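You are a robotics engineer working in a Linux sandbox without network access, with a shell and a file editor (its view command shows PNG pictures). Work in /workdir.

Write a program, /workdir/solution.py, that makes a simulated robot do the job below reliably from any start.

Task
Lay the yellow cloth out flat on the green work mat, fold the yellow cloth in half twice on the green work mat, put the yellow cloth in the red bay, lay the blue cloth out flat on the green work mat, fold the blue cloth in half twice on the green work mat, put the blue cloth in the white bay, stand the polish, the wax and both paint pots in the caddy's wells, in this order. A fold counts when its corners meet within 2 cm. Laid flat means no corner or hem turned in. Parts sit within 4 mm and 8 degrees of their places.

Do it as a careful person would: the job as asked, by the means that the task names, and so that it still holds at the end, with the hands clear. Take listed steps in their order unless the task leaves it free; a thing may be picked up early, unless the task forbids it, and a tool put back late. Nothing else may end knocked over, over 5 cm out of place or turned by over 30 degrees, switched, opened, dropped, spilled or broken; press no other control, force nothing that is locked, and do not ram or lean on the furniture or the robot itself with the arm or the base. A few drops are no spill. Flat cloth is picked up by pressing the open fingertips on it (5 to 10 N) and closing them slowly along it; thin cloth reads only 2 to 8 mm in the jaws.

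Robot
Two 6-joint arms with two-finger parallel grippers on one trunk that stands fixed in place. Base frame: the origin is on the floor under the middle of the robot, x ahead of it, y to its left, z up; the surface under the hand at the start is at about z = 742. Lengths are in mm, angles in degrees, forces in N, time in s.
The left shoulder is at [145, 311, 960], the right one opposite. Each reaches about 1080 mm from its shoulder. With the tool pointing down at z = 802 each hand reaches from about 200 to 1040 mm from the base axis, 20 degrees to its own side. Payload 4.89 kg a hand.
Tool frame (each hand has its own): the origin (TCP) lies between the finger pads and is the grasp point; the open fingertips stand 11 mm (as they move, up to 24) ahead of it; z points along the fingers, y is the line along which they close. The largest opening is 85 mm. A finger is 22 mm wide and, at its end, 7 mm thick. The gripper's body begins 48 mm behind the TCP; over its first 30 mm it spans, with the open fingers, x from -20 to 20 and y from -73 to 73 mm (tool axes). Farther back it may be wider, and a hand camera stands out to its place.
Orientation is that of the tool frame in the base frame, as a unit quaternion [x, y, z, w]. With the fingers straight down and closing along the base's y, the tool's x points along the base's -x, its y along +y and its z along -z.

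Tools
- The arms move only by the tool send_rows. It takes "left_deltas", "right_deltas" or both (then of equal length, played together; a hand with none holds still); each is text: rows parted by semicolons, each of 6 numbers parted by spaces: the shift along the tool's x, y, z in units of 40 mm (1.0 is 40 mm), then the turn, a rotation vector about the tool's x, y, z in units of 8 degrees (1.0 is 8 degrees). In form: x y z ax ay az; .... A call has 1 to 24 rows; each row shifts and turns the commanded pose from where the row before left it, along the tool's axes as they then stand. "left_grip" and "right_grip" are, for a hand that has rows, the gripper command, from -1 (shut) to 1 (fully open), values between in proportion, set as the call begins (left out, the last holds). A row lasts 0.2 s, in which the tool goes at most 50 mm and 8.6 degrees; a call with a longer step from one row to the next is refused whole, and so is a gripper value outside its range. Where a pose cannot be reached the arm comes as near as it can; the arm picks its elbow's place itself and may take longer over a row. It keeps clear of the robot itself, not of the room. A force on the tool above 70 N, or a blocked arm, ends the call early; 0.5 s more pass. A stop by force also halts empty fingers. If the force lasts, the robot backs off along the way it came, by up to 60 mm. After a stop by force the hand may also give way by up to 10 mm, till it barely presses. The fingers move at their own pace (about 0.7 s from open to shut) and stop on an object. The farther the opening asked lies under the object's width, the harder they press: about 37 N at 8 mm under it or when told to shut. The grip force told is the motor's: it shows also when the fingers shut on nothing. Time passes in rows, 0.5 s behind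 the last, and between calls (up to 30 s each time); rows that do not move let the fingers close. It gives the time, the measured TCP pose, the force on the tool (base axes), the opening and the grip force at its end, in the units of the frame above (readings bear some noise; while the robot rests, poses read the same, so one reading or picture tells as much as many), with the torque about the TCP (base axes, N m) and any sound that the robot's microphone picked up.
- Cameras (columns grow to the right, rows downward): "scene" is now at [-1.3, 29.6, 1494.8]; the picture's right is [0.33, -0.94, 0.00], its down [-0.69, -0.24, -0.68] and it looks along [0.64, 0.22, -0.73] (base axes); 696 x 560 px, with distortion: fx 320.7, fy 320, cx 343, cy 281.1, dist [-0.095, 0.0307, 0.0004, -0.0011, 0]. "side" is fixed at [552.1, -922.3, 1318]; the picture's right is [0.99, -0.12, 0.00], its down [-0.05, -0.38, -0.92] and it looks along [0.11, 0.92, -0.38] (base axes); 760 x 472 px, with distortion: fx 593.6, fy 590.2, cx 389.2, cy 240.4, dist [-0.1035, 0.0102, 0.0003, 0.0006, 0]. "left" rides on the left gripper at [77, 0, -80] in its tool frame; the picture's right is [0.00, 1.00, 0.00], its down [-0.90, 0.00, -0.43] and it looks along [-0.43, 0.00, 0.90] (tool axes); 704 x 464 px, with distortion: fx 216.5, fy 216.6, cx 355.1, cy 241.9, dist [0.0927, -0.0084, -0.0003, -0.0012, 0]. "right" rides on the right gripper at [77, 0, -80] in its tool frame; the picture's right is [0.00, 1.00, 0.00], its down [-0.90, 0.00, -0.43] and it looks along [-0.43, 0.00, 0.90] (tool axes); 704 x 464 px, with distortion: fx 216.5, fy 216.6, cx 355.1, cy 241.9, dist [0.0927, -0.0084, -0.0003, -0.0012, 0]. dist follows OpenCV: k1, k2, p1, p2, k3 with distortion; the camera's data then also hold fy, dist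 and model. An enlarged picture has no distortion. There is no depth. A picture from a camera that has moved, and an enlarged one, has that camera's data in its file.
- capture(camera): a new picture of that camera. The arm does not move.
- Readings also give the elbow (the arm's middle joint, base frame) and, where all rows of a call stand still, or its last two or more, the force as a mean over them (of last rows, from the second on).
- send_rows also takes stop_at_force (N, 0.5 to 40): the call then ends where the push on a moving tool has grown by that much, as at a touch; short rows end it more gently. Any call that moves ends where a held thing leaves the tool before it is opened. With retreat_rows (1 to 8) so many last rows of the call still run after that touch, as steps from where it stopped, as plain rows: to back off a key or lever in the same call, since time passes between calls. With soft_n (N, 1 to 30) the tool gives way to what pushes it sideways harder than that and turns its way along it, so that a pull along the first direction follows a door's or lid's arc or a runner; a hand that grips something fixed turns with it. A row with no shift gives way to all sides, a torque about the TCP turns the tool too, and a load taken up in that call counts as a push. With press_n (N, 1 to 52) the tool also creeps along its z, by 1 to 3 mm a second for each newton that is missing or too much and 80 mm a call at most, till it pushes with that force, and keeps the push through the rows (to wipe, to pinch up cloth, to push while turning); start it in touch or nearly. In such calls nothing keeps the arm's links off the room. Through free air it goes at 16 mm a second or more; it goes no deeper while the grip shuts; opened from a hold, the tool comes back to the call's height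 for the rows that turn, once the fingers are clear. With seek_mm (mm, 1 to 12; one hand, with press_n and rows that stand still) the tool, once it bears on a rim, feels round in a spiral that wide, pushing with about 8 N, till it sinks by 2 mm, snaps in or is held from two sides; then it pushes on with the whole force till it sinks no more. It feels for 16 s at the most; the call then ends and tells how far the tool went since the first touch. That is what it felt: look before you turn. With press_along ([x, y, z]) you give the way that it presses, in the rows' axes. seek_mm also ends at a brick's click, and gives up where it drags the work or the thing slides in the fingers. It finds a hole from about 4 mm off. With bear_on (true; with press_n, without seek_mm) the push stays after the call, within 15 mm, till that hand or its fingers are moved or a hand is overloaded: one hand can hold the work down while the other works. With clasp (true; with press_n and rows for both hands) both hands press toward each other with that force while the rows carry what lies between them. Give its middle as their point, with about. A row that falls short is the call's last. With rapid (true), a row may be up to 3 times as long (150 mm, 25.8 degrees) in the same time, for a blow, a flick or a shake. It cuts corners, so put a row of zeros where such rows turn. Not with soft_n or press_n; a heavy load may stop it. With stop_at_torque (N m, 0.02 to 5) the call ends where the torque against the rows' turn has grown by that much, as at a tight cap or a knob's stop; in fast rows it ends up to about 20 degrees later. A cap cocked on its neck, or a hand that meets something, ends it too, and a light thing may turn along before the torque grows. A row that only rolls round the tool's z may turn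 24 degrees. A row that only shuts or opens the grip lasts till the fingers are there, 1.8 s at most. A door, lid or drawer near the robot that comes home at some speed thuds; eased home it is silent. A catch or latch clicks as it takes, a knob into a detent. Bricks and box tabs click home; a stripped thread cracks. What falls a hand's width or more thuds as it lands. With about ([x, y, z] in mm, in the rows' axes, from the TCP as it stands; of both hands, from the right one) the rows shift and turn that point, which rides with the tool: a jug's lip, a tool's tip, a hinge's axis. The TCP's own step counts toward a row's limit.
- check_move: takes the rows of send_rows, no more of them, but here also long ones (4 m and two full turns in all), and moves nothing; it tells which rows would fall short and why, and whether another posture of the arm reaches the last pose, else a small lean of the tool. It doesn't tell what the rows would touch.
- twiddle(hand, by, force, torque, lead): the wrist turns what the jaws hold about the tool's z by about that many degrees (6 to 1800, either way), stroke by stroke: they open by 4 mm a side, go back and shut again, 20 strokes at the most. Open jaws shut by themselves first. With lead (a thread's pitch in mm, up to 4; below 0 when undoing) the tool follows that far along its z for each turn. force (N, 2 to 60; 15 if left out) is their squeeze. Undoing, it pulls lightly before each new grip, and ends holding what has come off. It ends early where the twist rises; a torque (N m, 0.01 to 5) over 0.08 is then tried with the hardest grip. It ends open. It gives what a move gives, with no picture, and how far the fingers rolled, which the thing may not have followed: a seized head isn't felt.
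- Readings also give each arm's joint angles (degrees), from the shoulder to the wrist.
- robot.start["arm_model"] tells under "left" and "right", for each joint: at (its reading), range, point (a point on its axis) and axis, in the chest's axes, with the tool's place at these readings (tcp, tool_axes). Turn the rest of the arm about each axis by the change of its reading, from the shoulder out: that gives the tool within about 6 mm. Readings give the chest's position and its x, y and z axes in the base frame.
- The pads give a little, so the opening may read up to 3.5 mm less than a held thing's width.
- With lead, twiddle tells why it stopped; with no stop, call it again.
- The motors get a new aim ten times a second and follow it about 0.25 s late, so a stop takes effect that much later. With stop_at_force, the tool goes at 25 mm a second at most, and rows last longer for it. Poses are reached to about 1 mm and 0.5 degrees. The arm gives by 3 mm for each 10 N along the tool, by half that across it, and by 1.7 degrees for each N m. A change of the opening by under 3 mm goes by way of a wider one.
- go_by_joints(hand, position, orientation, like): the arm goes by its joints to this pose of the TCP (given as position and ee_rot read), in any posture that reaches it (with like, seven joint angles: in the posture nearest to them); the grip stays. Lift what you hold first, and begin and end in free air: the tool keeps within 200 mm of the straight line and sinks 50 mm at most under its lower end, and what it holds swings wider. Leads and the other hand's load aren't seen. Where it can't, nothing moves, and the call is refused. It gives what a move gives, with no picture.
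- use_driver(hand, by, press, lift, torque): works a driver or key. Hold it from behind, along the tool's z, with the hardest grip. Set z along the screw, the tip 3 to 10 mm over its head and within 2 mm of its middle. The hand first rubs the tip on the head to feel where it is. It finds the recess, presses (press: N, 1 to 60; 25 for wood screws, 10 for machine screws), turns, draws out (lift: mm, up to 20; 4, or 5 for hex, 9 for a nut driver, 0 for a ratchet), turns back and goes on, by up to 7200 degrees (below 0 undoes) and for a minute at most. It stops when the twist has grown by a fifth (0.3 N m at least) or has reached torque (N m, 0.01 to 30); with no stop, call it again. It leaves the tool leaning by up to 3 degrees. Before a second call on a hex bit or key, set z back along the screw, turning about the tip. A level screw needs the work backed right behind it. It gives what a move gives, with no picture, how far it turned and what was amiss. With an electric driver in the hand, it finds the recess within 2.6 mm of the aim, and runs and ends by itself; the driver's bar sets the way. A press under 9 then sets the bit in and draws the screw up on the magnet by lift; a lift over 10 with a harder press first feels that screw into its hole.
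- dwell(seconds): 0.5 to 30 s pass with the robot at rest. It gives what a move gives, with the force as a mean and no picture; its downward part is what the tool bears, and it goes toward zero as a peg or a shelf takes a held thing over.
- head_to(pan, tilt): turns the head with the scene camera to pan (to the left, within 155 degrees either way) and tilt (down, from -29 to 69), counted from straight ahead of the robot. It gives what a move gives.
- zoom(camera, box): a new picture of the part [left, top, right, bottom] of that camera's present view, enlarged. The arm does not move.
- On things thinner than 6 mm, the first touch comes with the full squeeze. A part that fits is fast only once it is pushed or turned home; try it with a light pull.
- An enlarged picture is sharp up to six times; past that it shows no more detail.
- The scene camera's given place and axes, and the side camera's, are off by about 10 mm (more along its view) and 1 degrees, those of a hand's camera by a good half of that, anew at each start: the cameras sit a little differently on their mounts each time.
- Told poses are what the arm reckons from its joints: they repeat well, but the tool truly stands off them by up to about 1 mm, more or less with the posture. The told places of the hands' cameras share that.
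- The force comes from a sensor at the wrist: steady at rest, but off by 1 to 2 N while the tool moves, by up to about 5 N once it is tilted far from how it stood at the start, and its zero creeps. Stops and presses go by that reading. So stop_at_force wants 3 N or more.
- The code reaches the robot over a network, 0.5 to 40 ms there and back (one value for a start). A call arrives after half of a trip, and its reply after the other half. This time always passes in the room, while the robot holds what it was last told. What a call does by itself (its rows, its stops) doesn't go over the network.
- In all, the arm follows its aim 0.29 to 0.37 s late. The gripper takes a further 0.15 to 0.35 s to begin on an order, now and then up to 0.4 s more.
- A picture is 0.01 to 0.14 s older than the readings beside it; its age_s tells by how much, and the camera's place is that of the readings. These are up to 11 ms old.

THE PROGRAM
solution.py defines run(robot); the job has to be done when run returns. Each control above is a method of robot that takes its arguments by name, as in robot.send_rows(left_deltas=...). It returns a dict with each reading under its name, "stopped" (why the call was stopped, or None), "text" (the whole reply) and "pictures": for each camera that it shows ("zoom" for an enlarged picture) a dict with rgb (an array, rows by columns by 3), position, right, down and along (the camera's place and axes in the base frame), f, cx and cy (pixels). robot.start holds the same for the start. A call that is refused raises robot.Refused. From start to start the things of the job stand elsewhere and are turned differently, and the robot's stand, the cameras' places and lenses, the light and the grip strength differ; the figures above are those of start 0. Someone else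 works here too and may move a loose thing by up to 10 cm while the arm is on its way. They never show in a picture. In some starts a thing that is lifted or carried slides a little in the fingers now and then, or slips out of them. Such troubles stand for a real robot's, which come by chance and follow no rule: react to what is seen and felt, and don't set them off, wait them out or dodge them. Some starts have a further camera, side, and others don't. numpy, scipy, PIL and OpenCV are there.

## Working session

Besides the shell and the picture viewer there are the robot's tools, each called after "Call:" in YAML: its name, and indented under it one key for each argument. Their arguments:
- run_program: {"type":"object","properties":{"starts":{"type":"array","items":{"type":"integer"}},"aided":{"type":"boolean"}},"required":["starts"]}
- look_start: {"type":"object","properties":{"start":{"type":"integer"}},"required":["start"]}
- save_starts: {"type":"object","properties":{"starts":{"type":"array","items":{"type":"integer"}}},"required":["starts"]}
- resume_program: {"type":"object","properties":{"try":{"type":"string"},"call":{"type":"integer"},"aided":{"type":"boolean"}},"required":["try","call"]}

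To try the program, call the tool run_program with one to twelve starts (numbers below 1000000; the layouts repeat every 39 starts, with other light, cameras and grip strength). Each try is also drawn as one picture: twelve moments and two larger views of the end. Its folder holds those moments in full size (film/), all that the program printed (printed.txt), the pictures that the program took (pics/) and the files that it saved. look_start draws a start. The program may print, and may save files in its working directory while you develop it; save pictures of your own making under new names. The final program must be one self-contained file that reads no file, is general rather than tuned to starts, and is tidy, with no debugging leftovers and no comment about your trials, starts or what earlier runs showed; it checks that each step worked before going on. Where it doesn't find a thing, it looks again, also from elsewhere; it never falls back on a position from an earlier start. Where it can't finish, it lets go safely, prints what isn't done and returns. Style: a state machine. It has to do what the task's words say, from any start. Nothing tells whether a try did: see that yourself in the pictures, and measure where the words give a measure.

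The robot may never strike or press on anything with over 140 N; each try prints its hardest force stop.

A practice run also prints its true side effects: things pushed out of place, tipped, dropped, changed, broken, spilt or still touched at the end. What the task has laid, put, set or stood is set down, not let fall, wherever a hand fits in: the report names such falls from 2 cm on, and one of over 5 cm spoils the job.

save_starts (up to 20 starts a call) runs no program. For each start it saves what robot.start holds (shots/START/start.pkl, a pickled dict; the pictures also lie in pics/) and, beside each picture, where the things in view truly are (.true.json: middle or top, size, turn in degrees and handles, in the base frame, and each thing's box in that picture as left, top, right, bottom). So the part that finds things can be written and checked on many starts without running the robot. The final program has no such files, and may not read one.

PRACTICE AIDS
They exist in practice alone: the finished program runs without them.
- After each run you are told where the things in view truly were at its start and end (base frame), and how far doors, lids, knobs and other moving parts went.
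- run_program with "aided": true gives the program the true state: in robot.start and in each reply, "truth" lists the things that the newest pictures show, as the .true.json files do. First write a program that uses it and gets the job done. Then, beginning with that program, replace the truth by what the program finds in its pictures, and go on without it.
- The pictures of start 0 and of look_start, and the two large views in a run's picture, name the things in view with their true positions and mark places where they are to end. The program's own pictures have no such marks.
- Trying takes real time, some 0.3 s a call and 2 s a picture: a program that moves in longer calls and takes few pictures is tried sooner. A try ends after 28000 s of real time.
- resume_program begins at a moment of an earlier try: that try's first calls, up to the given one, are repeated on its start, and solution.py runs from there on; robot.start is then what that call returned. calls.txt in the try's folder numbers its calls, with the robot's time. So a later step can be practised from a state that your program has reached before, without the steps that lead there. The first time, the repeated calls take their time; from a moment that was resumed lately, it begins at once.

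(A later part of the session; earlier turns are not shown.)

```bash
cd /workdir; cat src/a_core.py src/b_survey.py
```

```text
import itertools
from collections import Counter, namedtuple
from contextlib import suppress

import cv2
import numpy as np
from scipy.ndimage import gaussian_filter1d, maximum_filter1d
from scipy.optimize import least_squares
from scipy.spatial.transform import Rotation

LEFT, RIGHT = "left", "right"
HANDS = (LEFT, RIGHT)
MAT_Z = 742.0
MAT_HALF = np.array([227.0, 309.0])
WALL_OFFSET = 545.0             # from the mat's middle to the wall on its left
TIP = 24.0                      # the shut fingertips' lead over the TCP
CLEAR = 115.0                   # fingertips so high pass over all that stands on the table
SQUARE = np.array([[-1.0, -1.0], [1.0, -1.0], [1.0, 1.0], [-1.0, 1.0]])


# ---------------------------------------------------------------- geometry

def norm(v):
    return float(np.linalg.norm(v))


def unit(v):
    return np.asarray(v, float) / max(norm(v), 1e-9)


def bearing(v):
    return float(np.degrees(np.arctan2(v[1], v[0])))


def heading(degrees):
    return np.array([np.cos(np.radians(degrees)), np.sin(np.radians(degrees))])


def across(v):
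    """The plane vector turned by a quarter turn to the left."""
    return np.array([-v[1], v[0]])


def wrap(degrees, period=360.0):
    return (degrees + period / 2) % period - period / 2


def turned(points, degrees):
    x = heading(degrees)
    return np.asarray(points, float) @ np.array([x, across(x)])


def gap_to_segment(points, a, b):
    points = np.asarray(points, float)
    share = np.clip((points - a) @ (b - a) / max(norm(b - a) ** 2, 1e-9), 0, 1)
    return np.linalg.norm(points - a - share[..., None] * (b - a), axis=-1)


def at_height(points, height):
    """Plane points as points in space, so high over the mat."""
    points = np.asarray(points, float)
    z = np.broadcast_to(MAT_Z + height, points.shape[:-1])
    return np.concatenate([points, z[..., None]], axis=-1)


def pose(xy, height, yaw=0.0, pitch=0.0, roll=0.0):
    """A hand's pose: the place of the shut fingertips, their height over the mat, and angles.

    At yaw 0 the fingers close along y and the camera is on the robot's side. Pitch swings the
    fingertips forward about the closing line, roll swings them to the left along it.
    """
    return np.array([xy[0], xy[1], height, yaw, pitch, roll], float)


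def raised(p, by):
    return p + np.array([0, 0, by, 0, 0, 0])


def shifted(p, by):
    return p + np.array([by[0], by[1], 0, 0, 0, 0])


RIGHT_REST = pose([400, -400], 200, 60)
DOWNWARD = np.diag([-1.0, 1.0, -1.0])
HAND_BALLS = np.array([[0, 0, 8, 25], [0, 0, -30, 48], [0, 0, -70, 62], [0, 0, -130, 48], [0, 0, -185, 50],
                       [0, 0, -242, 65], [77, 0, -80, 35]], float)      # in the tool's axes, with radius


def tool_frame(p):
    """The TCP and the tool's axes for a pose."""
    axes = Rotation.from_euler("ZYX", [p[3], -p[4], p[5]], degrees=True).as_matrix() @ DOWNWARD
    return at_height(p[:2], p[2]) - TIP * axes[:, 2], axes


def tilted(p, lean):
    """The pose with the fingertips swung toward a plane direction, by its length in degrees."""
    turn = Rotation.from_rotvec([lean[1], -lean[0], 0], degrees=True).as_matrix()
    yaw, nod, roll = Rotation.from_matrix(turn @ tool_frame(p)[1] @ DOWNWARD).as_euler("ZYX", degrees=True)
    return pose(p, p[2], p[3] + wrap(yaw - p[3]), -nod, roll)


def opened(p, opening):
    """The pose that brings fingertips so far open, which stand farther back, to the place of the shut ones."""
    return p + np.r_[tool_frame(p)[1][:, 2], 0, 0, 0] * (57 - np.sqrt(57 ** 2 - (opening / 2 - 5) ** 2))


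def heel(p):
    """How far the lowest edge of the shut fingertips lies under their middle."""
    return np.abs(tool_frame(p)[1][2, :2]) @ [11, 7]


def arm_shape(hand, p):
    """The arm's azimuth, its stretch from shoulder to wrist, and the wrist housing's outer and inner end."""
    side = 1 if hand == LEFT else -1
    shoulder = np.array([60.0, 420.0 * side, 960.0])
    tcp, axes = tool_frame(p)
    wrist = tcp - 242 * axes[:, 2] - shoulder
    azimuth = bearing(wrist) + side * np.degrees(np.arcsin(134 / max(norm(wrist[:2]), 134)))
    lateral = np.append(heading(azimuth + 90), 0)
    housing = wrist + 134 * side * lateral - 100 * unit(np.cross(axes[:, 2], lateral))
    return azimuth, norm(housing), shoulder + housing, shoulder + housing - 134 * side * lateral


def hand_gap(poses):
    """The room between the two hands, each taken as a chain of balls."""
    chains = []
    for hand, p in poses.items():
        tcp, axes = tool_frame(p)
        chains.append(np.vstack([tcp + HAND_BALLS[:, :3] @ axes.T, *arm_shape(hand, p)[2:]]))
    radii = np.append(HAND_BALLS[:, 3], [65, 55])
    return (np.linalg.norm(chains[0][:, None] - chains[1], axis=-1) - radii[:, None] - radii).min()


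# ---------------------------------------------------------------- the arms

class Setback(Exception):
    """A step did not come off; the job goes on from a fresh look."""


class Slipped(Setback):
    """What a hand held has left it."""


class Arms:
    """Moves the hands through poses and keeps the newest readings."""

    def __init__(self, robot):
        self.robot = robot
        self.readings = dict(robot.start)
        self.aims = {hand: self.pose(hand) for hand in HANDS}
        self.wall_y = np.inf

    def width(self, hand):
        return self.readings[hand + "_width"]

    def force(self, hand):
        """The force on the hand; as a mean, where the last call ended at rest."""
        return np.array(self.readings.get(hand + "_mean force", self.readings[hand + "_wrist_force"]), float)

    def pose(self, hand):
        axes = Rotation.from_quat(self.readings[hand + "_ee_rot"]).as_matrix()
        tips = np.array(self.readings[hand + "_position"]) + TIP * axes[:, 2]
        yaw, nod, roll = Rotation.from_matrix(axes @ DOWNWARD).as_euler("ZYX", degrees=True)
        p = pose(tips, tips[2] - MAT_Z, yaw, -nod, roll)
        azimuth = arm_shape(hand, p)[0]
        p[3] = azimuth + wrap(yaw - azimuth)
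        return p

    def reaches(self, hand, p, spare=0):
        """Whether the arm gets to the pose, with wrist, fingers and camera clear of the wall."""
        azimuth, stretch, housing, _ = arm_shape(hand, p)
        tcp, axes = tool_frame(p)
        outermost = max(housing[1] + 75, (tcp + axes @ [90, 0, -90])[1] + 40,
                        (tcp - 242 * axes[:, 2])[1] + 70, tcp[1] + 80)
        untwisted = np.cross(axes[:, 2], np.append(heading(azimuth - 90), 0))
        twist = p[3] - azimuth + wrap(bearing(untwisted @ axes) - p[3] + azimuth)
        return 150 < stretch < 805 - spare and abs(twist) < 170 and outermost < self.wall_y

    def leaned(self, hand, p, spare=0):
        """The pose, with the tool leaning as far from or toward the arm's base as reach needs."""
        radial = np.r_[0, 0, 0, 0, heading(arm_shape(hand, p)[0] - p[3])]
        for lean in sorted(range(-44, 45, 4), key=abs):
            if self.reaches(hand, p + lean * radial, spare):
                return p + lean * radial
        return self.leaned(hand, p, spare - 10) if spare > 0 else None

    def pitched(self, hand, poses, most=32):
        """The poses with the least common pitch that brings them all within reach."""
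        for pitch in sorted(range(-most, most + 1, 4), key=abs):
            tried = [p + [0, 0, 0, 0, pitch, 0] for p in poses]
            if all(self.reaches(hand, p) for p in tried):
                return tried
        return None

    def follow(self, stations, step=45.0, opening=None, rest=1, **options):
        """Takes the hands through stations ({hand: pose}, optionally with its own "step").

        Returns why the robot stopped early, if that was asked for; other stops are setbacks.
        """
        hands = [h for h in HANDS if any(h in station for station in stations)]
        tracks = {h: [self.aims[h]] for h in hands}
        turn, order = (25.0, 2) if options.get("rapid") else (8.4, 1)
        for station in stations:
            ends = {h: (tracks[h][-1], station.get(h, tracks[h][-1])) for h in hands}
            count = max(max(norm(b[:3] - a[:3]) / station.get("step", step),
                            np.linalg.norm(b[3:] - a[3:], order) / turn) for a, b in ends.values())
            for h, (a, b) in ends.items():
                tracks[h].extend(np.linspace(a, b, int(np.ceil(count)) + 1)[1:])
        tracks = {h: track + [track[-1]] * rest for h, track in tracks.items()}
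        for first in range(0, len(tracks[hands[0]]) - 1, 24):
            why = self._send({h: track[first:first + 25] for h, track in tracks.items()}, opening, options)
            if why and "as was asked" in why:
                return why
            if why:
                raise (Slipped if "left the tool" in why else Setback)(why)
        return None

    def move(self, hand, *poses, **options):
        return self.follow([{hand: p} for p in poses], **options)

    def travel(self, goals, opening=None, rest=1):
        """Takes hands up, over the things on the table and down to their goals ({hand: pose})."""
        def aloft(hand, p):
            high = raised(p, max(CLEAR - p[2], 0))
            leaned = self.leaned(hand, high)
            return high if leaned is None else leaned

        self.follow([{h: aloft(h, self.aims[h]) for h in goals},
                     {h: aloft(h, p) for h, p in goals.items()}, goals], opening=opening, rest=rest)

    def stay(self, hands, rows=1, opening=None, **options):
        """Holds still, while the fingers move or the tool presses."""
        return self.follow([{h: self.aims[h] for h in hands}], opening=opening, rest=rows, **options)

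    def withdraw(self, hands, opening=30.0):
        """Opens the fingers, draws them back along themselves and lifts them."""
        self.stay(hands, 3, opening=opening)
        back = {h: self.aims[h] - np.r_[tool_frame(self.aims[h])[1][:, 2] * 30, 0, 0, 0] for h in hands}
        self.follow([back, {h: raised(p, 25) for h, p in back.items()}], step=15, rest=0)

    def feel(self, hand, goal, step, force):
        """Moves till the goal or a touch that a second try confirms; tells whether it touched."""
        touch = None
        while self.move(hand, goal, step=step, stop_at_force=force):
            if touch is not None and norm(self.pose(hand)[:3] - goal[:3]) > norm(touch - goal[:3]) - 1.5:
                return True
            touch = self.pose(hand)[:3]
        return False

    @staticmethod
    def _deltas(tracks):
        texts = {}
        for hand, track in tracks.items():
            frames = [tool_frame(p) for p in track]
            rows = [np.r_[axes.T @ (to - tcp) / 40,
                          Rotation.from_matrix(axes.T @ to_axes).as_rotvec(degrees=True) / 8]
                    for (tcp, axes), (to, to_axes) in zip(frames, frames[1:])]
            texts[hand + "_deltas"] = "; ".join(" ".join(f"{v:.4f}" for v in row) for row in rows)
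        return texts

    def _send(self, tracks, opening, options):
        call = {**self._deltas(tracks), **options}
        if opening is not None:
            call.update({hand + "_grip": float(np.clip(opening / 42.5 - 1, -1, 1)) for hand in tracks})
        reply = self.robot.send_rows(**call)
        self.readings = reply
        self.aims.update({hand: track[-1] for hand, track in tracks.items()})
        short = max(norm(self.pose(hand)[:3] - self.aims[hand][:3]) for hand in tracks)
        for hand in HANDS:
            reached = self.pose(hand)
            if hand in tracks and not reply["stopped"] and norm(reached - self.aims[hand]) > 7: DBG('   SHORT', hand, self.aims[hand], reached - self.aims[hand])
            if reply["stopped"] or norm(reached - self.aims[hand]) > 3.5 + 0.6 * norm(self.force(hand)):
                self.aims[hand] = reached
        return reply["stopped"] or ("an arm fell short of its aim" if short > 20 else None)


# ---------------------------------------------------------------- pictures

class View:
    """A picture with its camera; mount corrects the told place and axes (mm, degrees)."""

    def __init__(self, picture, mount=np.zeros(6)):
        self.picture = picture
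        told = np.column_stack([picture["right"], picture["down"], picture["along"]])
        self.place = np.asarray(picture["position"]) + told @ mount[:3]
        self.axes = told @ Rotation.from_rotvec(mount[3:], degrees=True).as_matrix()
        self.focal = np.array([picture["f"], picture.get("fy", picture["f"])])
        self.centre = np.array([picture["cx"], picture["cy"]])
        self.dist = np.asarray(picture.get("dist", np.zeros(5)), float)
        self.rgb = np.ascontiguousarray(picture["rgb"])
        self.size = np.array(self.rgb.shape[1::-1])

    def _distort(self, ideal):
        k1, k2, p1, p2, k3 = self.dist
        x, y = ideal[..., 0], ideal[..., 1]
        r2 = np.minimum(x * x + y * y, 5.0)
        gain = 1 + r2 * (k1 + r2 * (k2 + r2 * k3))
        return np.stack([x * gain + 2 * p1 * x * y + p2 * (r2 + 2 * x * x),
                         y * gain + 2 * p2 * x * y + p1 * (r2 + 2 * y * y)], axis=-1)

    def pixels(self, points):
        local = (np.asarray(points, float) - self.place) @ self.axes
        ideal = np.clip(local[..., :2] / np.maximum(local[..., 2:], 1e-3), -20, 20)
        return self._distort(ideal) * self.focal + self.centre

    def ground(self, pixels, height=0.0):
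        """Where the pixels' rays meet the level so high over the mat."""
        seen = (np.asarray(pixels, float) - self.centre) / self.focal
        ideal = seen.copy()
        for _ in range(12 if self.dist.any() else 0):
            ideal += 0.8 * (seen - self._distort(ideal))
        rays = ideal @ self.axes[:, :2].T + self.axes[:, 2]
        drop = np.minimum(rays[..., 2:], -1e-3)
        return self.place[:2] + rays[..., :2] * (MAT_Z + height - self.place[2]) / drop

    def shows(self, points):
        """Which of the points lie within the picture."""
        uv = self.pixels(points)
        return ((uv > 2) & (uv < self.size - 3)).all(axis=-1)

    def sample(self, points, image=None, outside=0):
        """The picture's values (or those of an image like it) at a 2-D array of points."""
        uv = self.pixels(points).astype(np.float32)
        return cv2.remap(self.rgb if image is None else image, uv[..., 0], uv[..., 1],
                         cv2.INTER_LINEAR, borderValue=outside)


class Eye:
    """The left hand's camera."""

    def __init__(self, arms):
        self.arms = arms
        self.mount = np.zeros(6)
        self.lens = arms.robot.capture(camera=LEFT)["pictures"][LEFT]
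        tcp, axes = tool_frame(arms.pose(LEFT))
        self.seat = {name: axes.T @ self.lens[name] for name in ("right", "down", "along")}
        self.offset = axes.T @ (self.lens["position"] - tcp)

    def whole(self):
        return View(self.arms.robot.capture(camera=LEFT)["pictures"][LEFT], self.mount)

    def enlarged(self, centre, half, height=0.0):
        """An enlarged picture of the level square round the centre."""
        tcp, axes = tool_frame(self.arms.pose(LEFT))
        camera = {**self.lens, **{name: axes @ v for name, v in self.seat.items()},
                  "position": tcp + axes @ self.offset}
        view = View(camera, self.mount)
        pixels = view.pixels(at_height(centre + half * SQUARE, height))
        low = np.clip(pixels.min(axis=0), 0, view.size - 40)
        high = np.clip(pixels.max(axis=0), low + 40, view.size)
        reply = self.arms.robot.zoom(camera=LEFT, box=[int(v) for v in (*low, *high)])
        return View(reply["pictures"]["zoom"], self.mount)


# ---------------------------------------------------------------- colours

HUES = {"red": (-18, 18, 0.45), "yellow": (38, 80, 0.5), "green": (100, 168, 0.14),
        "teal": (165, 200, 0.3), "blue": (184, 228, 0.34)}       # from, to, least saturation
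MAT_COLOUR = np.array([0.74, 1.0, 0.86])


def colour_mask(rgb, colour, strictness=1.0):
    hue, saturation, value = cv2.split(cv2.cvtColor(rgb.astype(np.float32), cv2.COLOR_RGB2HSV))
    low, high, least = HUES[colour]
    return ((hue - low) % 360 < high - low) & (saturation > least * strictness) & (value > 25)


def balanced(rgb):
    """The picture without its colour cast, judged by the mat."""
    mat = rgb[colour_mask(rgb, "green")]
    if len(mat) < 2000:
        return rgb.astype(np.float32)
    seen = np.median(mat, axis=0)
    return (rgb * (MAT_COLOUR * seen[1] / seen)).astype(np.float32)


def grid(centre, half, pitch):
    """Plane points round a centre: rows go along x, columns along y."""
    half = np.broadcast_to(half, 2)
    axes = [c + pitch * np.arange(-int(h / pitch), int(h / pitch) + 1) for c, h in zip(centre, half)]
    return np.stack(np.meshgrid(*axes, indexing="ij"), axis=-1)


def largest_patch(mask):
    count, labels, stats, _ = cv2.connectedComponentsWithStats(mask.astype(np.uint8))
    return labels == 1 + stats[1:, cv2.CC_STAT_AREA].argmax() if count > 1 else labels > 0


def peak(profiles):
    """Each row's highest value and its place, to a fraction of a sample."""
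    at = np.clip(profiles.argmax(axis=1), 1, profiles.shape[1] - 2)
    a, b, c = (profiles[np.arange(len(profiles)), at + k] for k in (-1, 0, 1))
    return b, at + np.clip((c - a) / 2 / np.maximum(2 * b - a - c, 1e-9), -1, 1)


# ---------------------------------------------------------------- the mat

class Frame:
    """The place and turn of something that lies on the table."""

    def __init__(self, centre, yaw=0.0):
        self.centre, self.yaw = np.array(centre, float), float(yaw)

    def at(self, offsets):
        return self.centre + turned(offsets, self.yaw)

    def offsets(self, points):
        return turned(np.asarray(points, float) - self.centre, -self.yaw)


def find_mat(view):
    """The mat's rough place, from a picture of the whole table."""
    pitch = 5.0
    points = grid([700, 100], [650, 900], pitch)
    top = view.sample(at_height(points, 0))
    found = (colour_mask(top, "green") | colour_mask(top, "red")).astype(np.float32)
    cover = cv2.blur(found, tuple((2 * MAT_HALF[::-1] / pitch).astype(int)),
                     borderType=cv2.BORDER_CONSTANT)
    if cover.max() < 0.4:
        return None
    return Frame(points[cover > 0.99 * cover.max()].mean(axis=0))


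def mat_edge_pixels(view, mat, reach):
    """Pixels on the mat's edges, each with its edge's outward normal in the mat's frame."""
    steps = np.linspace(-reach - 8, reach + 8, int(2 * reach + 17))
    pixels, normals = [], []
    for normal in np.array([[1.0, 0], [-1, 0], [0, 1]]):
        along = np.linspace(-0.96, 0.96, 60)[:, None] * across(normal)
        lines = ((normal + along) * MAT_HALF)[:, None] + steps[:, None] * normal
        points = at_height(mat.at(lines), 0)
        rgb = view.sample(points).astype(np.float32)
        green = cv2.GaussianBlur(rgb[..., 1] - (rgb[..., 0] + rgb[..., 2]) / 2, (9, 1), 1.5)
        at = np.clip(peak(-np.gradient(green, axis=1))[1], 7, len(steps) - 8)
        rows, inner, outer = np.arange(len(at)), at.astype(int) - 6, at.astype(int) + 7
        is_mat, shown = colour_mask(rgb, "green"), view.shows(points)
        good = (is_mat[rows, inner] & ~is_mat[rows, outer] & shown[rows, inner] & shown[rows, outer]
                & (np.abs(steps[0] + at) < reach))
        edge = lines[:, 0] + at[:, None] * normal
        pixels.append(view.pixels(at_height(mat.at(edge[good]), 0)))
        normals.append(np.tile(normal, (good.sum(), 1)))
    return np.concatenate(pixels), np.concatenate(normals)


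def calibrate(pictures, mat):
    """Fits the hand camera's mount and the mat's frame to the mat's edges in several pictures.

    Returns both, and the share of the edge points that agree with them.
    """
    fit = np.r_[np.zeros(6), mat.centre, mat.yaw]
    for reach in (60, 25, 8, 5):
        edges = [mat_edge_pixels(View(p, fit[:6]), Frame(fit[6:8], fit[8]), reach) for p in pictures]

        def misses(x):
            frame = Frame(x[6:8], x[8])
            gaps = [((frame.offsets(View(p, x[:6]).ground(pixels)) - normals * MAT_HALF)
                     * normals).sum(axis=1) for p, (pixels, normals) in zip(pictures, edges)]
            return np.concatenate(gaps + [x[:3] / 4, x[3:6] / 0.5])

        fit = least_squares(misses, fit, loss="soft_l1" if reach > 10 else "cauchy",
                            f_scale=reach / 10).x
    agreeing = np.abs(misses(fit)) < 1.5
    return fit[:6], Frame(fit[6:8], fit[8]), agreeing.sum() / max(len(agreeing), 200)
```

```bash
cd /workdir; cat src/c_things.py src/d_outline.py src/e_bench.py
```

```text
# ---------------------------------------------------------------- the caddy and its supplies

Kind = namedtuple("Kind", "name radius height lid grip band band_height")
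POLISH = Kind("polish", 16.5, 88.0, 9.7, 30.0, "blue", 35.0)
WAX = Kind("wax", 22.0, 36.0, 22.0, 20.0, "green", 14.0)
POT = Kind("paint pot", 12.5, 40.0, 11.4, 20.0, "teal", 24.0)

CADDY_OFFSET = np.array([13.0, -192.0])         # where it usually stands in the mat's frame
CADDY_HALF = np.array([202.0, 88.0])
CADDY_TOP, CADDY_FLOOR = 20.0, 4.0
BAYS = {"yellow": np.array([-114.0, 0.0]), "blue": np.array([114.0, 0.0])}
BAY_HALF = 83.0
WELLS = ((POLISH, 58.5), (WAX, -56.3), (POT, -13.8), (POT, 19.1))


def ring_score(image, radius):
    """For each pixel, how well the image's edges follow a circle round it (1 at best)."""
    level = np.log(cv2.GaussianBlur(image.astype(np.float32), (0, 0), 0.8) + 20)
    slope = cv2.Sobel(level, -1, 1, 0) + 1j * cv2.Sobel(level, -1, 0, 1)
    field = (slope ** 2).sum(axis=-1) / ((np.abs(slope) ** 2).sum(axis=-1) + 0.25)
    span = np.arange(-int(radius) - 3, int(radius) + 4)
    spot = span + 1j * span[:, None]
    ring = np.exp(-0.5 * (np.abs(spot) - radius) ** 2)
    kernel = ring / ring.sum() * np.exp(2j * np.angle(spot))
    return sum(cv2.filter2D(part(field).astype(np.float32), -1, part(kernel).astype(np.float32))
               for part in (np.real, np.imag))


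def disc_mean(values, radius):
    disc = cv2.getStructuringElement(cv2.MORPH_ELLIPSE, (2 * int(radius) + 1,) * 2)
    return cv2.filter2D(values.astype(np.float32), -1, disc / disc.sum())


def supply_score(view, kind, points, pitch):
    """How well the picture fits such a thing standing at each point, and where it can tell."""
    tops = at_height(points, kind.height)
    top = view.sample(tops)
    _, saturation, value = cv2.split(cv2.cvtColor(top.astype(np.float32), cv2.COLOR_RGB2HSV))
    if kind.name == POLISH.name:
        lid_like = value < 55
    else:
        lid_like = (saturation < 0.3) & ~colour_mask(top, "green") & (value > 50)
    score = np.maximum(ring_score(top, kind.lid / pitch), 0) * disc_mean(lid_like, 0.85 * kind.lid / pitch)
    toward = view.place[:2] - points
    distance = np.linalg.norm(toward, axis=-1, keepdims=True) + 1e-6
    side = view.sample(at_height(points + kind.radius * toward / distance, kind.band_height))
    banded = disc_mean(colour_mask(side, kind.band), 2 / pitch)
    aslant = np.clip(((distance[..., 0] - kind.radius) / (view.place[2] - MAT_Z) - 0.12) / 0.15, 0, 1)
    score *= 1 - 0.55 * aslant * (1 - np.minimum(2 * banded, 1))
    return score, disc_mean(view.shows(tops), kind.lid / pitch + 2) > 0.99


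def summit(score, points, pitch):
    """The place of a score's highest hill."""
    near = np.linalg.norm(points - points.reshape(-1, 2)[score.argmax()], axis=-1) < 4 * pitch
    weight = np.maximum(score - 0.8 * score.max(), 0) * near
    return (points * weight[..., None]).sum(axis=(0, 1)) / weight.sum()


def find_supply(views, kind, centre, half, pitch, taken=()):
    """Where near the centre a thing of that kind stands, outside the taken (place, radius) discs."""
    points = grid(centre, np.add(half, kind.lid + 5), pitch)
    scores, shown = map(np.array, zip(*(supply_score(v, kind, points, pitch) for v in views)))
    score = (scores * shown).sum(axis=0) / np.maximum(shown.sum(axis=0), min(len(views), 2))
    for place, radius in taken:
        score[np.linalg.norm(points - place, axis=-1) < radius + 0.6 * kind.radius] = 0
    return summit(score, points, pitch) if score.max() > 0.25 else None


def find_well(view, kind, near, half):
    """The mouth of the empty well for that kind."""
    pitch = 0.5
    points = grid(near, half + kind.radius + 5, pitch)
    score = ring_score(view.sample(at_height(points, CADDY_TOP - 1)), (kind.radius + 1) / pitch)
    score[np.linalg.norm(points - near, axis=-1) > half] = 0
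    return summit(score, points, pitch) if score.max() > 0.2 else None


def caddy_by_wells(view, near):
    """The frame of the caddy by its two large wells, while they are empty."""
    wells = [find_well(view, kind, near.at([0, y]), 15) for kind, y in WELLS[:2]]
    if wells[0] is None or wells[1] is None:
        return None
    yaw = bearing(wells[0] - wells[1]) - 90
    caddy = Frame(wells[0] - turned([0, WELLS[0][1]], yaw), yaw)
    return caddy if norm(caddy.at([0, WELLS[1][1]]) - wells[1]) < 4 else None


def find_caddy(view, near):
    """The frame of the caddy: roughly by the red bay, then by the wells."""
    points = grid(near.at(BAYS["yellow"]), 220, 2.0)
    red = colour_mask(view.sample(at_height(points, CADDY_TOP / 2)), "red")
    red = cv2.morphologyEx(red.astype(np.uint8), cv2.MORPH_OPEN, np.ones((3, 3))) > 0
    bay = largest_patch(disc_mean(red, 25) > 0.01) & red
    if bay.sum() < 300:
        return caddy_by_wells(view, near)
    centre, _, angle = cv2.minAreaRect(points[bay].astype(np.float32))
    yaw = near.yaw + wrap(angle - near.yaw, 90)
    return caddy_by_wells(view, Frame(centre - turned(BAYS["yellow"], yaw), yaw)) or caddy_by_wells(view, near)


# ---------------------------------------------------------------- a cloth's outline

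SIDE = 250.0
Vertex = namedtuple("Vertex", "index place inward angle corner")


def ramp(value, zero, one):
    return float(np.clip((value - zero) / (one - zero), 0, 1))


def cloth_rim(view, colour, centre, half, caddy, height=2.0):
    """The rim of the largest patch of that colour: anticlockwise, a point to each mm."""
    points = grid(centre, half, 1.0)
    top = cv2.GaussianBlur(view.sample(at_height(points, height), balanced(view.rgb)), (0, 0), 0.8)
    over_caddy = (np.abs(caddy.offsets(points)) < CADDY_HALF + 12).all(axis=-1)
    mask = colour_mask(top, colour, np.where(over_caddy, 1.0, 0.55)).astype(np.uint8)
    mask = cv2.morphologyEx(cv2.medianBlur(mask, 3), cv2.MORPH_CLOSE, np.ones((3, 3)))
    mask = largest_patch(mask)
    if mask.sum() < 3000:
        return None
    contour = cv2.findContours(mask.astype(np.uint8), cv2.RETR_EXTERNAL, cv2.CHAIN_APPROX_NONE)[0][0]
    rim = gaussian_filter1d(points[contour[:, 0, 1], contour[:, 0, 0]], 1.0, axis=0, mode="wrap")
    if cv2.contourArea(rim.astype(np.float32), oriented=True) < 0:
        rim = rim[::-1]
    run = np.r_[0, np.cumsum(np.linalg.norm(np.diff(rim, axis=0), axis=1))]
    return np.column_stack([np.interp(np.arange(run[-1]), run, column) for column in rim.T])


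def unevenness(view, frame, half):
    """The contrast of the strongest hem or crease that crosses a rectangle."""
    top = view.sample(at_height(frame.at(grid([0, 0], half, 0.5)), 8)).astype(np.float32)
    level = np.log(top.sum(axis=-1) + 10)
    return float(np.percentile(np.abs(cv2.GaussianBlur(level, (0, 0), 1.2) - cv2.GaussianBlur(level, (0, 0), 4)), 99.3))


class Outline:
    """What a cloth's rim, seen from above, tells about how it lies."""

    def __init__(self, rim):
        self.rim = rim
        self.contour = rim.astype(np.float32)
        self.open = cv2.contourArea(self.contour) / SIDE ** 2
        centre, size, angle = cv2.minAreaRect(self.contour)
        self.frame = Frame(centre, wrap(angle, 90))
        self.half = np.abs(self.frame.offsets(rim)).max(axis=0)
        self.vertices = self._vertices()
        self.corners = self._corners()
        self.sides = np.linalg.norm(np.roll(self.corners, -1, axis=0) - self.corners, axis=1)
        self.gaps = np.array([max(-self.depth(corner), 0) for corner in self.corners])

    def _chords(self, near, far):
        def ahead(by):
            return np.roll(self.rim, -by, axis=0) @ [1, 1j]
        return ahead(-near) - ahead(-far), ahead(far) - ahead(near)

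    def _turning(self, near, far):
        before, after = self._chords(near, far)
        return np.angle(after / before, deg=True)

    def _vertices(self):
        """The rim's points, each with how much it looks like one of the cloth's own corners."""
        turning, fine, wide = self._turning(0, 12), self._turning(1, 7), self._turning(4, 24)
        before, after = self._chords(3, 20)
        vertices = []
        for i in np.flatnonzero((turning > 24) & (turning == maximum_filter1d(turning, 29, mode="wrap"))):
            inward = 1j * (before[i] / abs(before[i]) + after[i] / abs(after[i]))
            corner = ramp(fine[i], 50, 75) * ramp(wide[i], 55, 78) * (0.4 + 0.6 * ramp(wide[i], 135, 108))
            vertices.append(Vertex(i, self.rim[i], unit([inward.real, inward.imag]), 180 - wide[i], corner))
        return vertices

    def depth(self, point):
        """How far inside the rim a point lies."""
        return cv2.pointPolygonTest(self.contour, (float(point[0]), float(point[1])), True)

    def waviness(self, a, b):
        """How far the rim between two vertices strays from the straight line, on its straighter side."""
        gaps = np.roll(gap_to_segment(self.rim, a.place, b.place), -a.index)
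        return min(part.max() for part in np.split(gaps, [(b.index - a.index) % len(gaps)]))

    def gap(self, point):
        return float(np.linalg.norm(self.rim - point, axis=1).min())

    def crossing(self, point, direction):
        """The rim's point next to a point, on the line through it in that direction."""
        offsets = np.abs(turned(self.rim - point, -bearing(direction)))
        return self.rim[(offsets @ [1, 8]).argmin()]

    def _corners(self):
        """Where the hems of a four-sided cloth meet or would meet, anticlockwise from the near right."""
        corners = self.frame.at(SQUARE * self.half)
        for corner in corners:
            rim = np.roll(self.rim, -np.linalg.norm(self.rim - corner, axis=1).argmin(), axis=0)
            skip = int(min(8 + 1.5 * self.gap(corner), len(rim) / 12))
            span = len(rim) // 12
            (a, p), (b, q) = (cv2.fitLine(hem.astype(np.float32), cv2.DIST_L1, 0, 0.01, 0.01).reshape(2, 2)
                              for hem in (rim[skip:skip + span], rim[-skip - span:-skip]))
            if abs(across(a) @ b) > 0.8:
                corner[:] = p + a * ((q - p) @ across(b)) / (a @ across(b))
        return corners


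# ---------------------------------------------------------------- the bench and its supplies

class Supply:
    def __init__(self, kind, well_y):
        self.kind, self.well_y = kind, well_y
        self.place = None
        self.stowed = False


class Bench:
    """Knows where the mat, the caddy and the supplies are, and handles the supplies."""

    def __init__(self, arms):
        self.arms = arms
        self.eye = Eye(arms)
        self.mat = self.caddy = None
        self.supplies = [Supply(kind, y) for kind, y in WELLS]

    def vantage(self, xy, height, yaw=0.0):
        p = self.arms.leaned(LEFT, pose(xy, height, yaw))
        if p is None:
            raise Setback("no place to look from")
        return p

    def aside(self):
        """Where the right hand waits, out of the left one's way and sight."""
        return pose([430, self.mat.centre[1] - 420], 200, 50)

    def room_at(self, place):
        """Whether fingers can work there: on the table, clear of the caddy's walls and of the supplies."""
        offsets = self.caddy.offsets(place)
        in_bay = min(np.abs(offsets - bay).max() for bay in BAYS.values()) < BAY_HALF - 35
        return (self.mat.offsets(place)[0] > 15 - MAT_HALF[0]
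                and (in_bay or (np.abs(offsets) - CADDY_HALF).max() > 35)
                and all(norm(s.place - place) > s.kind.radius + 55 for s in self.loose()))

    def free_depth(self):
        """How far behind its middle the mat is free of supplies."""
        return min((self.mat.offsets(s.place)[0] - s.kind.radius for s in self.loose()), default=260.0)

    def overviews(self):
        views = []
        for offset, height, yaw in (((30, 120), 320, 0), ((20, 90), 320, 75), ((120, 140), 220, 0),
                                    ((20, 40), 320, -75), ((0, -130), 200, -90)):
            self.arms.travel({LEFT: self.vantage(self.mat.at(offset), height, yaw), RIGHT: RIGHT_REST}, 85)
            views.append(self.eye.whole())
        return views

    def survey(self):
        """Finds the mat, calibrates the camera on it, and finds the caddy and the supplies."""
        robot = self.arms.robot
        self.mat = find_mat(View(robot.capture(camera="scene")["pictures"]["scene"]))
        for pan in (15, 40, -15):
            if self.mat is None:
                self.arms.travel({RIGHT: RIGHT_REST})
                robot.head_to(pan=pan, tilt=50)
                self.mat = find_mat(View(robot.capture(camera="scene")["pictures"]["scene"]))
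        if self.mat is None:
            raise Setback("the mat is not to be seen")
        pictures = [view.picture for view in self.overviews()]
        self.eye.mount, self.mat, agreement = calibrate(pictures, self.mat)
        if agreement < 0.7:
            raise Setback("the pictures of the mat disagree")
        self.arms.wall_y = self.mat.centre[1] + WALL_OFFSET
        views = [View(picture, self.eye.mount) for picture in pictures]
        self.locate_caddy(views[::-1], Frame(self.mat.at(CADDY_OFFSET), self.mat.yaw))
        self.locate_supplies(views)

    def locate_caddy(self, views, near):
        for view in views:
            caddy = find_caddy(view, near)
            if caddy is not None:
                self.caddy = caddy
                return
        raise Setback("the caddy is not to be seen")

    def check_caddy(self):
        """Finds the caddy anew, in case it has been moved."""
        def views():
            for offset, height in (((50, 50), 130), ((-20, 90), 220), ((60, 120), 280)):
                self.arms.travel({LEFT: self.vantage(self.caddy.at(offset), height), RIGHT: self.aside()}, 85)
                yield self.eye.whole()

        self.locate_caddy(views(), self.caddy)

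    def loose(self):
        """The supplies that are known to stand outside the caddy."""
        return [s for s in self.supplies if not s.stowed and s.place is not None]

    def locate_supplies(self, views):
        taken = [(self.caddy.at([0, y]), 35) for _, y in WELLS]
        for supply in self.supplies:
            if not supply.stowed:
                supply.place = find_supply(views, supply.kind, self.mat.at([90, 150]), (310, 300), 1.5, taken)
                if supply.place is not None:
                    taken.append((supply.place, supply.kind.radius))

    def level(self, xy):
        """The height of the surface there: the caddy's floor, the mat or the table."""
        if (np.abs(self.caddy.offsets(xy)) < CADDY_HALF).all():
            return CADDY_FLOOR
        return 0.0 if (np.abs(self.mat.offsets(xy)) < MAT_HALF).all() else -2.0

    def sight(self, kind, near, yaw, half=25):
        """Looks closely for such a thing standing near a place."""
        foot = self.level(near)
        top = foot + kind.height
        self.arms.travel({LEFT: self.vantage(near, top + 80, yaw)}, 85)
        view = self.eye.enlarged(near, half + kind.lid + 12, top)
        lifted = kind._replace(height=top, band_height=kind.band_height + foot)
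        return find_supply([view], lifted, near, half, 0.7)

    def grips(self, supply, goal=None):
        """The pose to take a supply with most room for the fingers, and the same at the goal."""
        others = [s for s in self.loose() if s is not supply]
        choices = []
        for yaw in range(-120, 91, 15):
            ends = [pose(xy, self.level(xy) + supply.kind.grip + lift, yaw)
                    for lift in (0, 55) for xy in (supply.place, supply.place if goal is None else goal)]
            ends = self.arms.pitched(LEFT, ends, 24)
            if ends is None:
                continue
            jaws = supply.place + np.outer([-1, 1], heading(yaw + 90)) * (supply.kind.radius + 28)
            gaps = [gap_to_segment(s.place, *jaws) - s.kind.radius for s in others]
            gaps.extend((np.abs(self.caddy.offsets(jaws)) - CADDY_HALF).max(axis=1))
            choices.append((min(gaps + [35]) - 0.6 * abs(ends[0][4]) - 0.02 * abs(yaw), ends[:2]))
        return max(choices, key=lambda choice: choice[0])[1] if choices else None

    def take(self, supply, goal=None):
        """Grips a supply where a last look finds it; returns the poses that grips() gives."""
        kind = supply.kind
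        ends = self.grips(supply, goal)
        if ends is None:
            raise Setback(f"the {kind.name} is out of reach")
        supply.place = self.sight(kind, supply.place, ends[0][3])
        if supply.place is None:
            raise Setback(f"the {kind.name} is no longer where it was")
        grip = np.r_[supply.place, ends[0][2:]]
        self.arms.move(LEFT, raised(grip, kind.height - kind.grip + 10), opening=2 * kind.radius + 22)
        if self.arms.feel(LEFT, grip, 5, 5):
            raise Setback(f"the fingers met something beside the {kind.name}")
        self.arms.stay([LEFT], 2, opening=2 * kind.radius - 10)
        if not self.holds(kind):
            raise Setback(f"the fingers missed the {kind.name}")
        return grip, ends[1]

    def holds(self, kind):
        return abs(self.arms.width(LEFT) + 1 - 2 * kind.radius) < 4

    def carry_height(self, supply, start, goal):
        """How high a supply's foot must be to pass over what stands along a straight way."""
        tops = [s.kind.height for s in self.loose() if s is not supply
                and gap_to_segment(s.place, start, goal) < s.kind.radius + supply.kind.radius + 24]
        way = np.linspace(start, goal, 30)
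        if (np.abs(self.caddy.offsets(way)) < CADDY_HALF + supply.kind.radius + 15).all(axis=1).any():
            tops.append(CADDY_TOP + 14)
        return max(tops, default=0) + 8

    def let_go(self, kind):
        self.arms.stay([LEFT], 2, opening=2 * kind.radius + 14)
        self.arms.move(LEFT, raised(self.arms.pose(LEFT), kind.height - kind.grip + 12), step=20)

    def put_down(self):
        """Stands a supply that is still in the fingers on a free part of the mat."""
        kind = next((kind for kind, _ in WELLS if self.holds(kind)), None)
        if kind is None or self.arms.readings["left_grip_force"] < 3:
            return
        held = self.arms.aims[LEFT]
        spot = max(self.mat.at(grid([-40, 40], 80, 80).reshape(-1, 2)),
                   key=lambda p: min([norm(s.place - p) for s in self.loose()] + [100]) - 0.01 * norm(p - held[:2]))
        goal = pose(spot, kind.grip - 12, *held[3:])
        self.arms.travel({LEFT: raised(goal, CLEAR)})
        self.arms.move(LEFT, raised(goal, 30), step=20)
        self.arms.feel(LEFT, goal, 2, 4)
        self.let_go(kind)
        for supply in self.supplies:
            supply.place = None

    def needed_depth(self):
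        """How far behind its middle the cloths need the mat."""
        return max(198.0, 717 - self.mat.centre[0])

    def in_the_way(self):
        return [s for s in self.loose() if self.mat.offsets(s.place)[0] - s.kind.radius < self.needed_depth()]

    def set_down(self, supply, offsets):
        """Stands a supply at the first of these places on the mat that is free and in reach."""
        spot = next((p for p in self.mat.at(offsets)
                     if all(norm(s.place - p) > 72 for s in self.loose() if s is not supply)
                     and self.arms.pitched(LEFT, [pose(p, 80)], 16) and self.grips(supply, p)), None)
        if spot is None:
            raise Setback(f"no room for the {supply.kind.name}")
        grip, goal = self.take(supply, spot)
        lift = self.carry_height(supply, supply.place, spot)
        supply.place = None
        self.arms.follow([{LEFT: raised(grip, lift), "step": 20}, {LEFT: raised(goal, lift)},
                          {LEFT: raised(goal, 5), "step": 20}], step=30)
        self.arms.feel(LEFT, raised(goal, -1), 2, 4)
        at = self.arms.pose(LEFT)
        self.let_go(supply.kind)
        supply.place = self.sight(supply.kind, spot, goal[3])
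        if supply.place is None:
            raise Setback(f"the {supply.kind.name} does not stand where it was put")
        aside = turned(supply.place - at[:2], -goal[3])
        DBG('  e', aside, goal[3:5])
        if norm(aside) < 4:
            self.eye.mount[0] -= 0.4 * aside[1]

    def park(self, supply):
        """Stands a supply behind the part of the mat that the cloths need."""
        def cost(offset):
            spot = self.mat.at(offset)
            return 2 * self.carry_height(supply, supply.place, spot) + 0.1 * norm(spot - supply.place) - offset[0]

        depths = [x for x in (275, 255, 240, 225) if x - supply.kind.radius > self.needed_depth() + 4]
        self.set_down(supply, sorted(itertools.product(depths, range(-130, 191, 80)), key=cost))

    def stow(self, supply):
        """Stands a supply in its well."""
        arms, kind, yaw = self.arms, supply.kind, self.caddy.yaw + 90
        lane = 75 if arms.reaches(LEFT, pose(self.caddy.at([90, supply.well_y]), 50, yaw)) else -75
        gate = self.caddy.at([lane, CADDY_HALF[1] + 70])
        upright = self.grips(supply)
        if upright is None or upright[0][4]:
            self.set_down(supply, self.mat.offsets(gate) + [[0, 0], [0, 80], [-lane, 0], [-lane, 80]])
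        well = self.caddy.at([0, supply.well_y])
        arms.travel({LEFT: self.vantage(well, CADDY_TOP + 80, yaw)}, 85)
        well = find_well(self.eye.enlarged(well, 45, CADDY_TOP), kind, well, 12)
        if well is None:
            raise Setback(f"the well for the {kind.name} is not to be seen")
        self.caddy.centre += well - self.caddy.at([0, supply.well_y])
        grip = self.take(supply)[0]
        ahead = (grip - arms.pose(LEFT))[:2] @ heading(grip[3])
        low = kind.grip + self.carry_height(supply, grip[:2], gate)
        high = max(low, kind.grip + CADDY_TOP + 20)
        supply.place = None
        arms.follow([{LEFT: pose(grip, low, grip[3]), "step": 20}, {LEFT: pose(gate, low, grip[3])},
                     {LEFT: pose(gate, low, yaw)}, {LEFT: pose(gate, high, yaw)},
                     {LEFT: pose(self.caddy.at([lane, supply.well_y]), high, yaw)},
                     {LEFT: pose(well, high, yaw)}], step=35)
        self.insert(kind, pose(well - ahead * heading(yaw), kind.grip + CADDY_FLOOR, yaw))
        self.let_go(kind)
        seen = self.sight(kind, well, yaw, 6)
        DBG('  seen', None if seen is None else seen - well)
        if seen is None or norm(seen - well) > 4:
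            raise Setback(f"the {kind.name} does not stand in its well")
        supply.stowed = True

    def insert(self, kind, seated):
        """Lowers the held supply into a well, trying places round about while it meets the rim."""
        tries = [(1.8 * (i + j % 2 / 2), 1.5 * j) for i in range(-4, 5) for j in range(-1, 2)]
        for offset in sorted(tries, key=lambda o: np.hypot(o[0], 1.5 * o[1])):
            goal = shifted(seated, turned(offset, seated[3]))
            self.arms.move(LEFT, raised(goal, CADDY_TOP + 3), step=10)
            self.arms.feel(LEFT, goal, 2.5, 5)
            DBG('  ins', self.arms.pose(LEFT) - seated, self.arms.force(LEFT))
            if self.arms.pose(LEFT)[2] < seated[2] + 9:
                return
            self.arms.move(LEFT, raised(self.arms.pose(LEFT), 4), step=10, rest=0)
        raise Setback(f"the {kind.name} does not go into its well")
```

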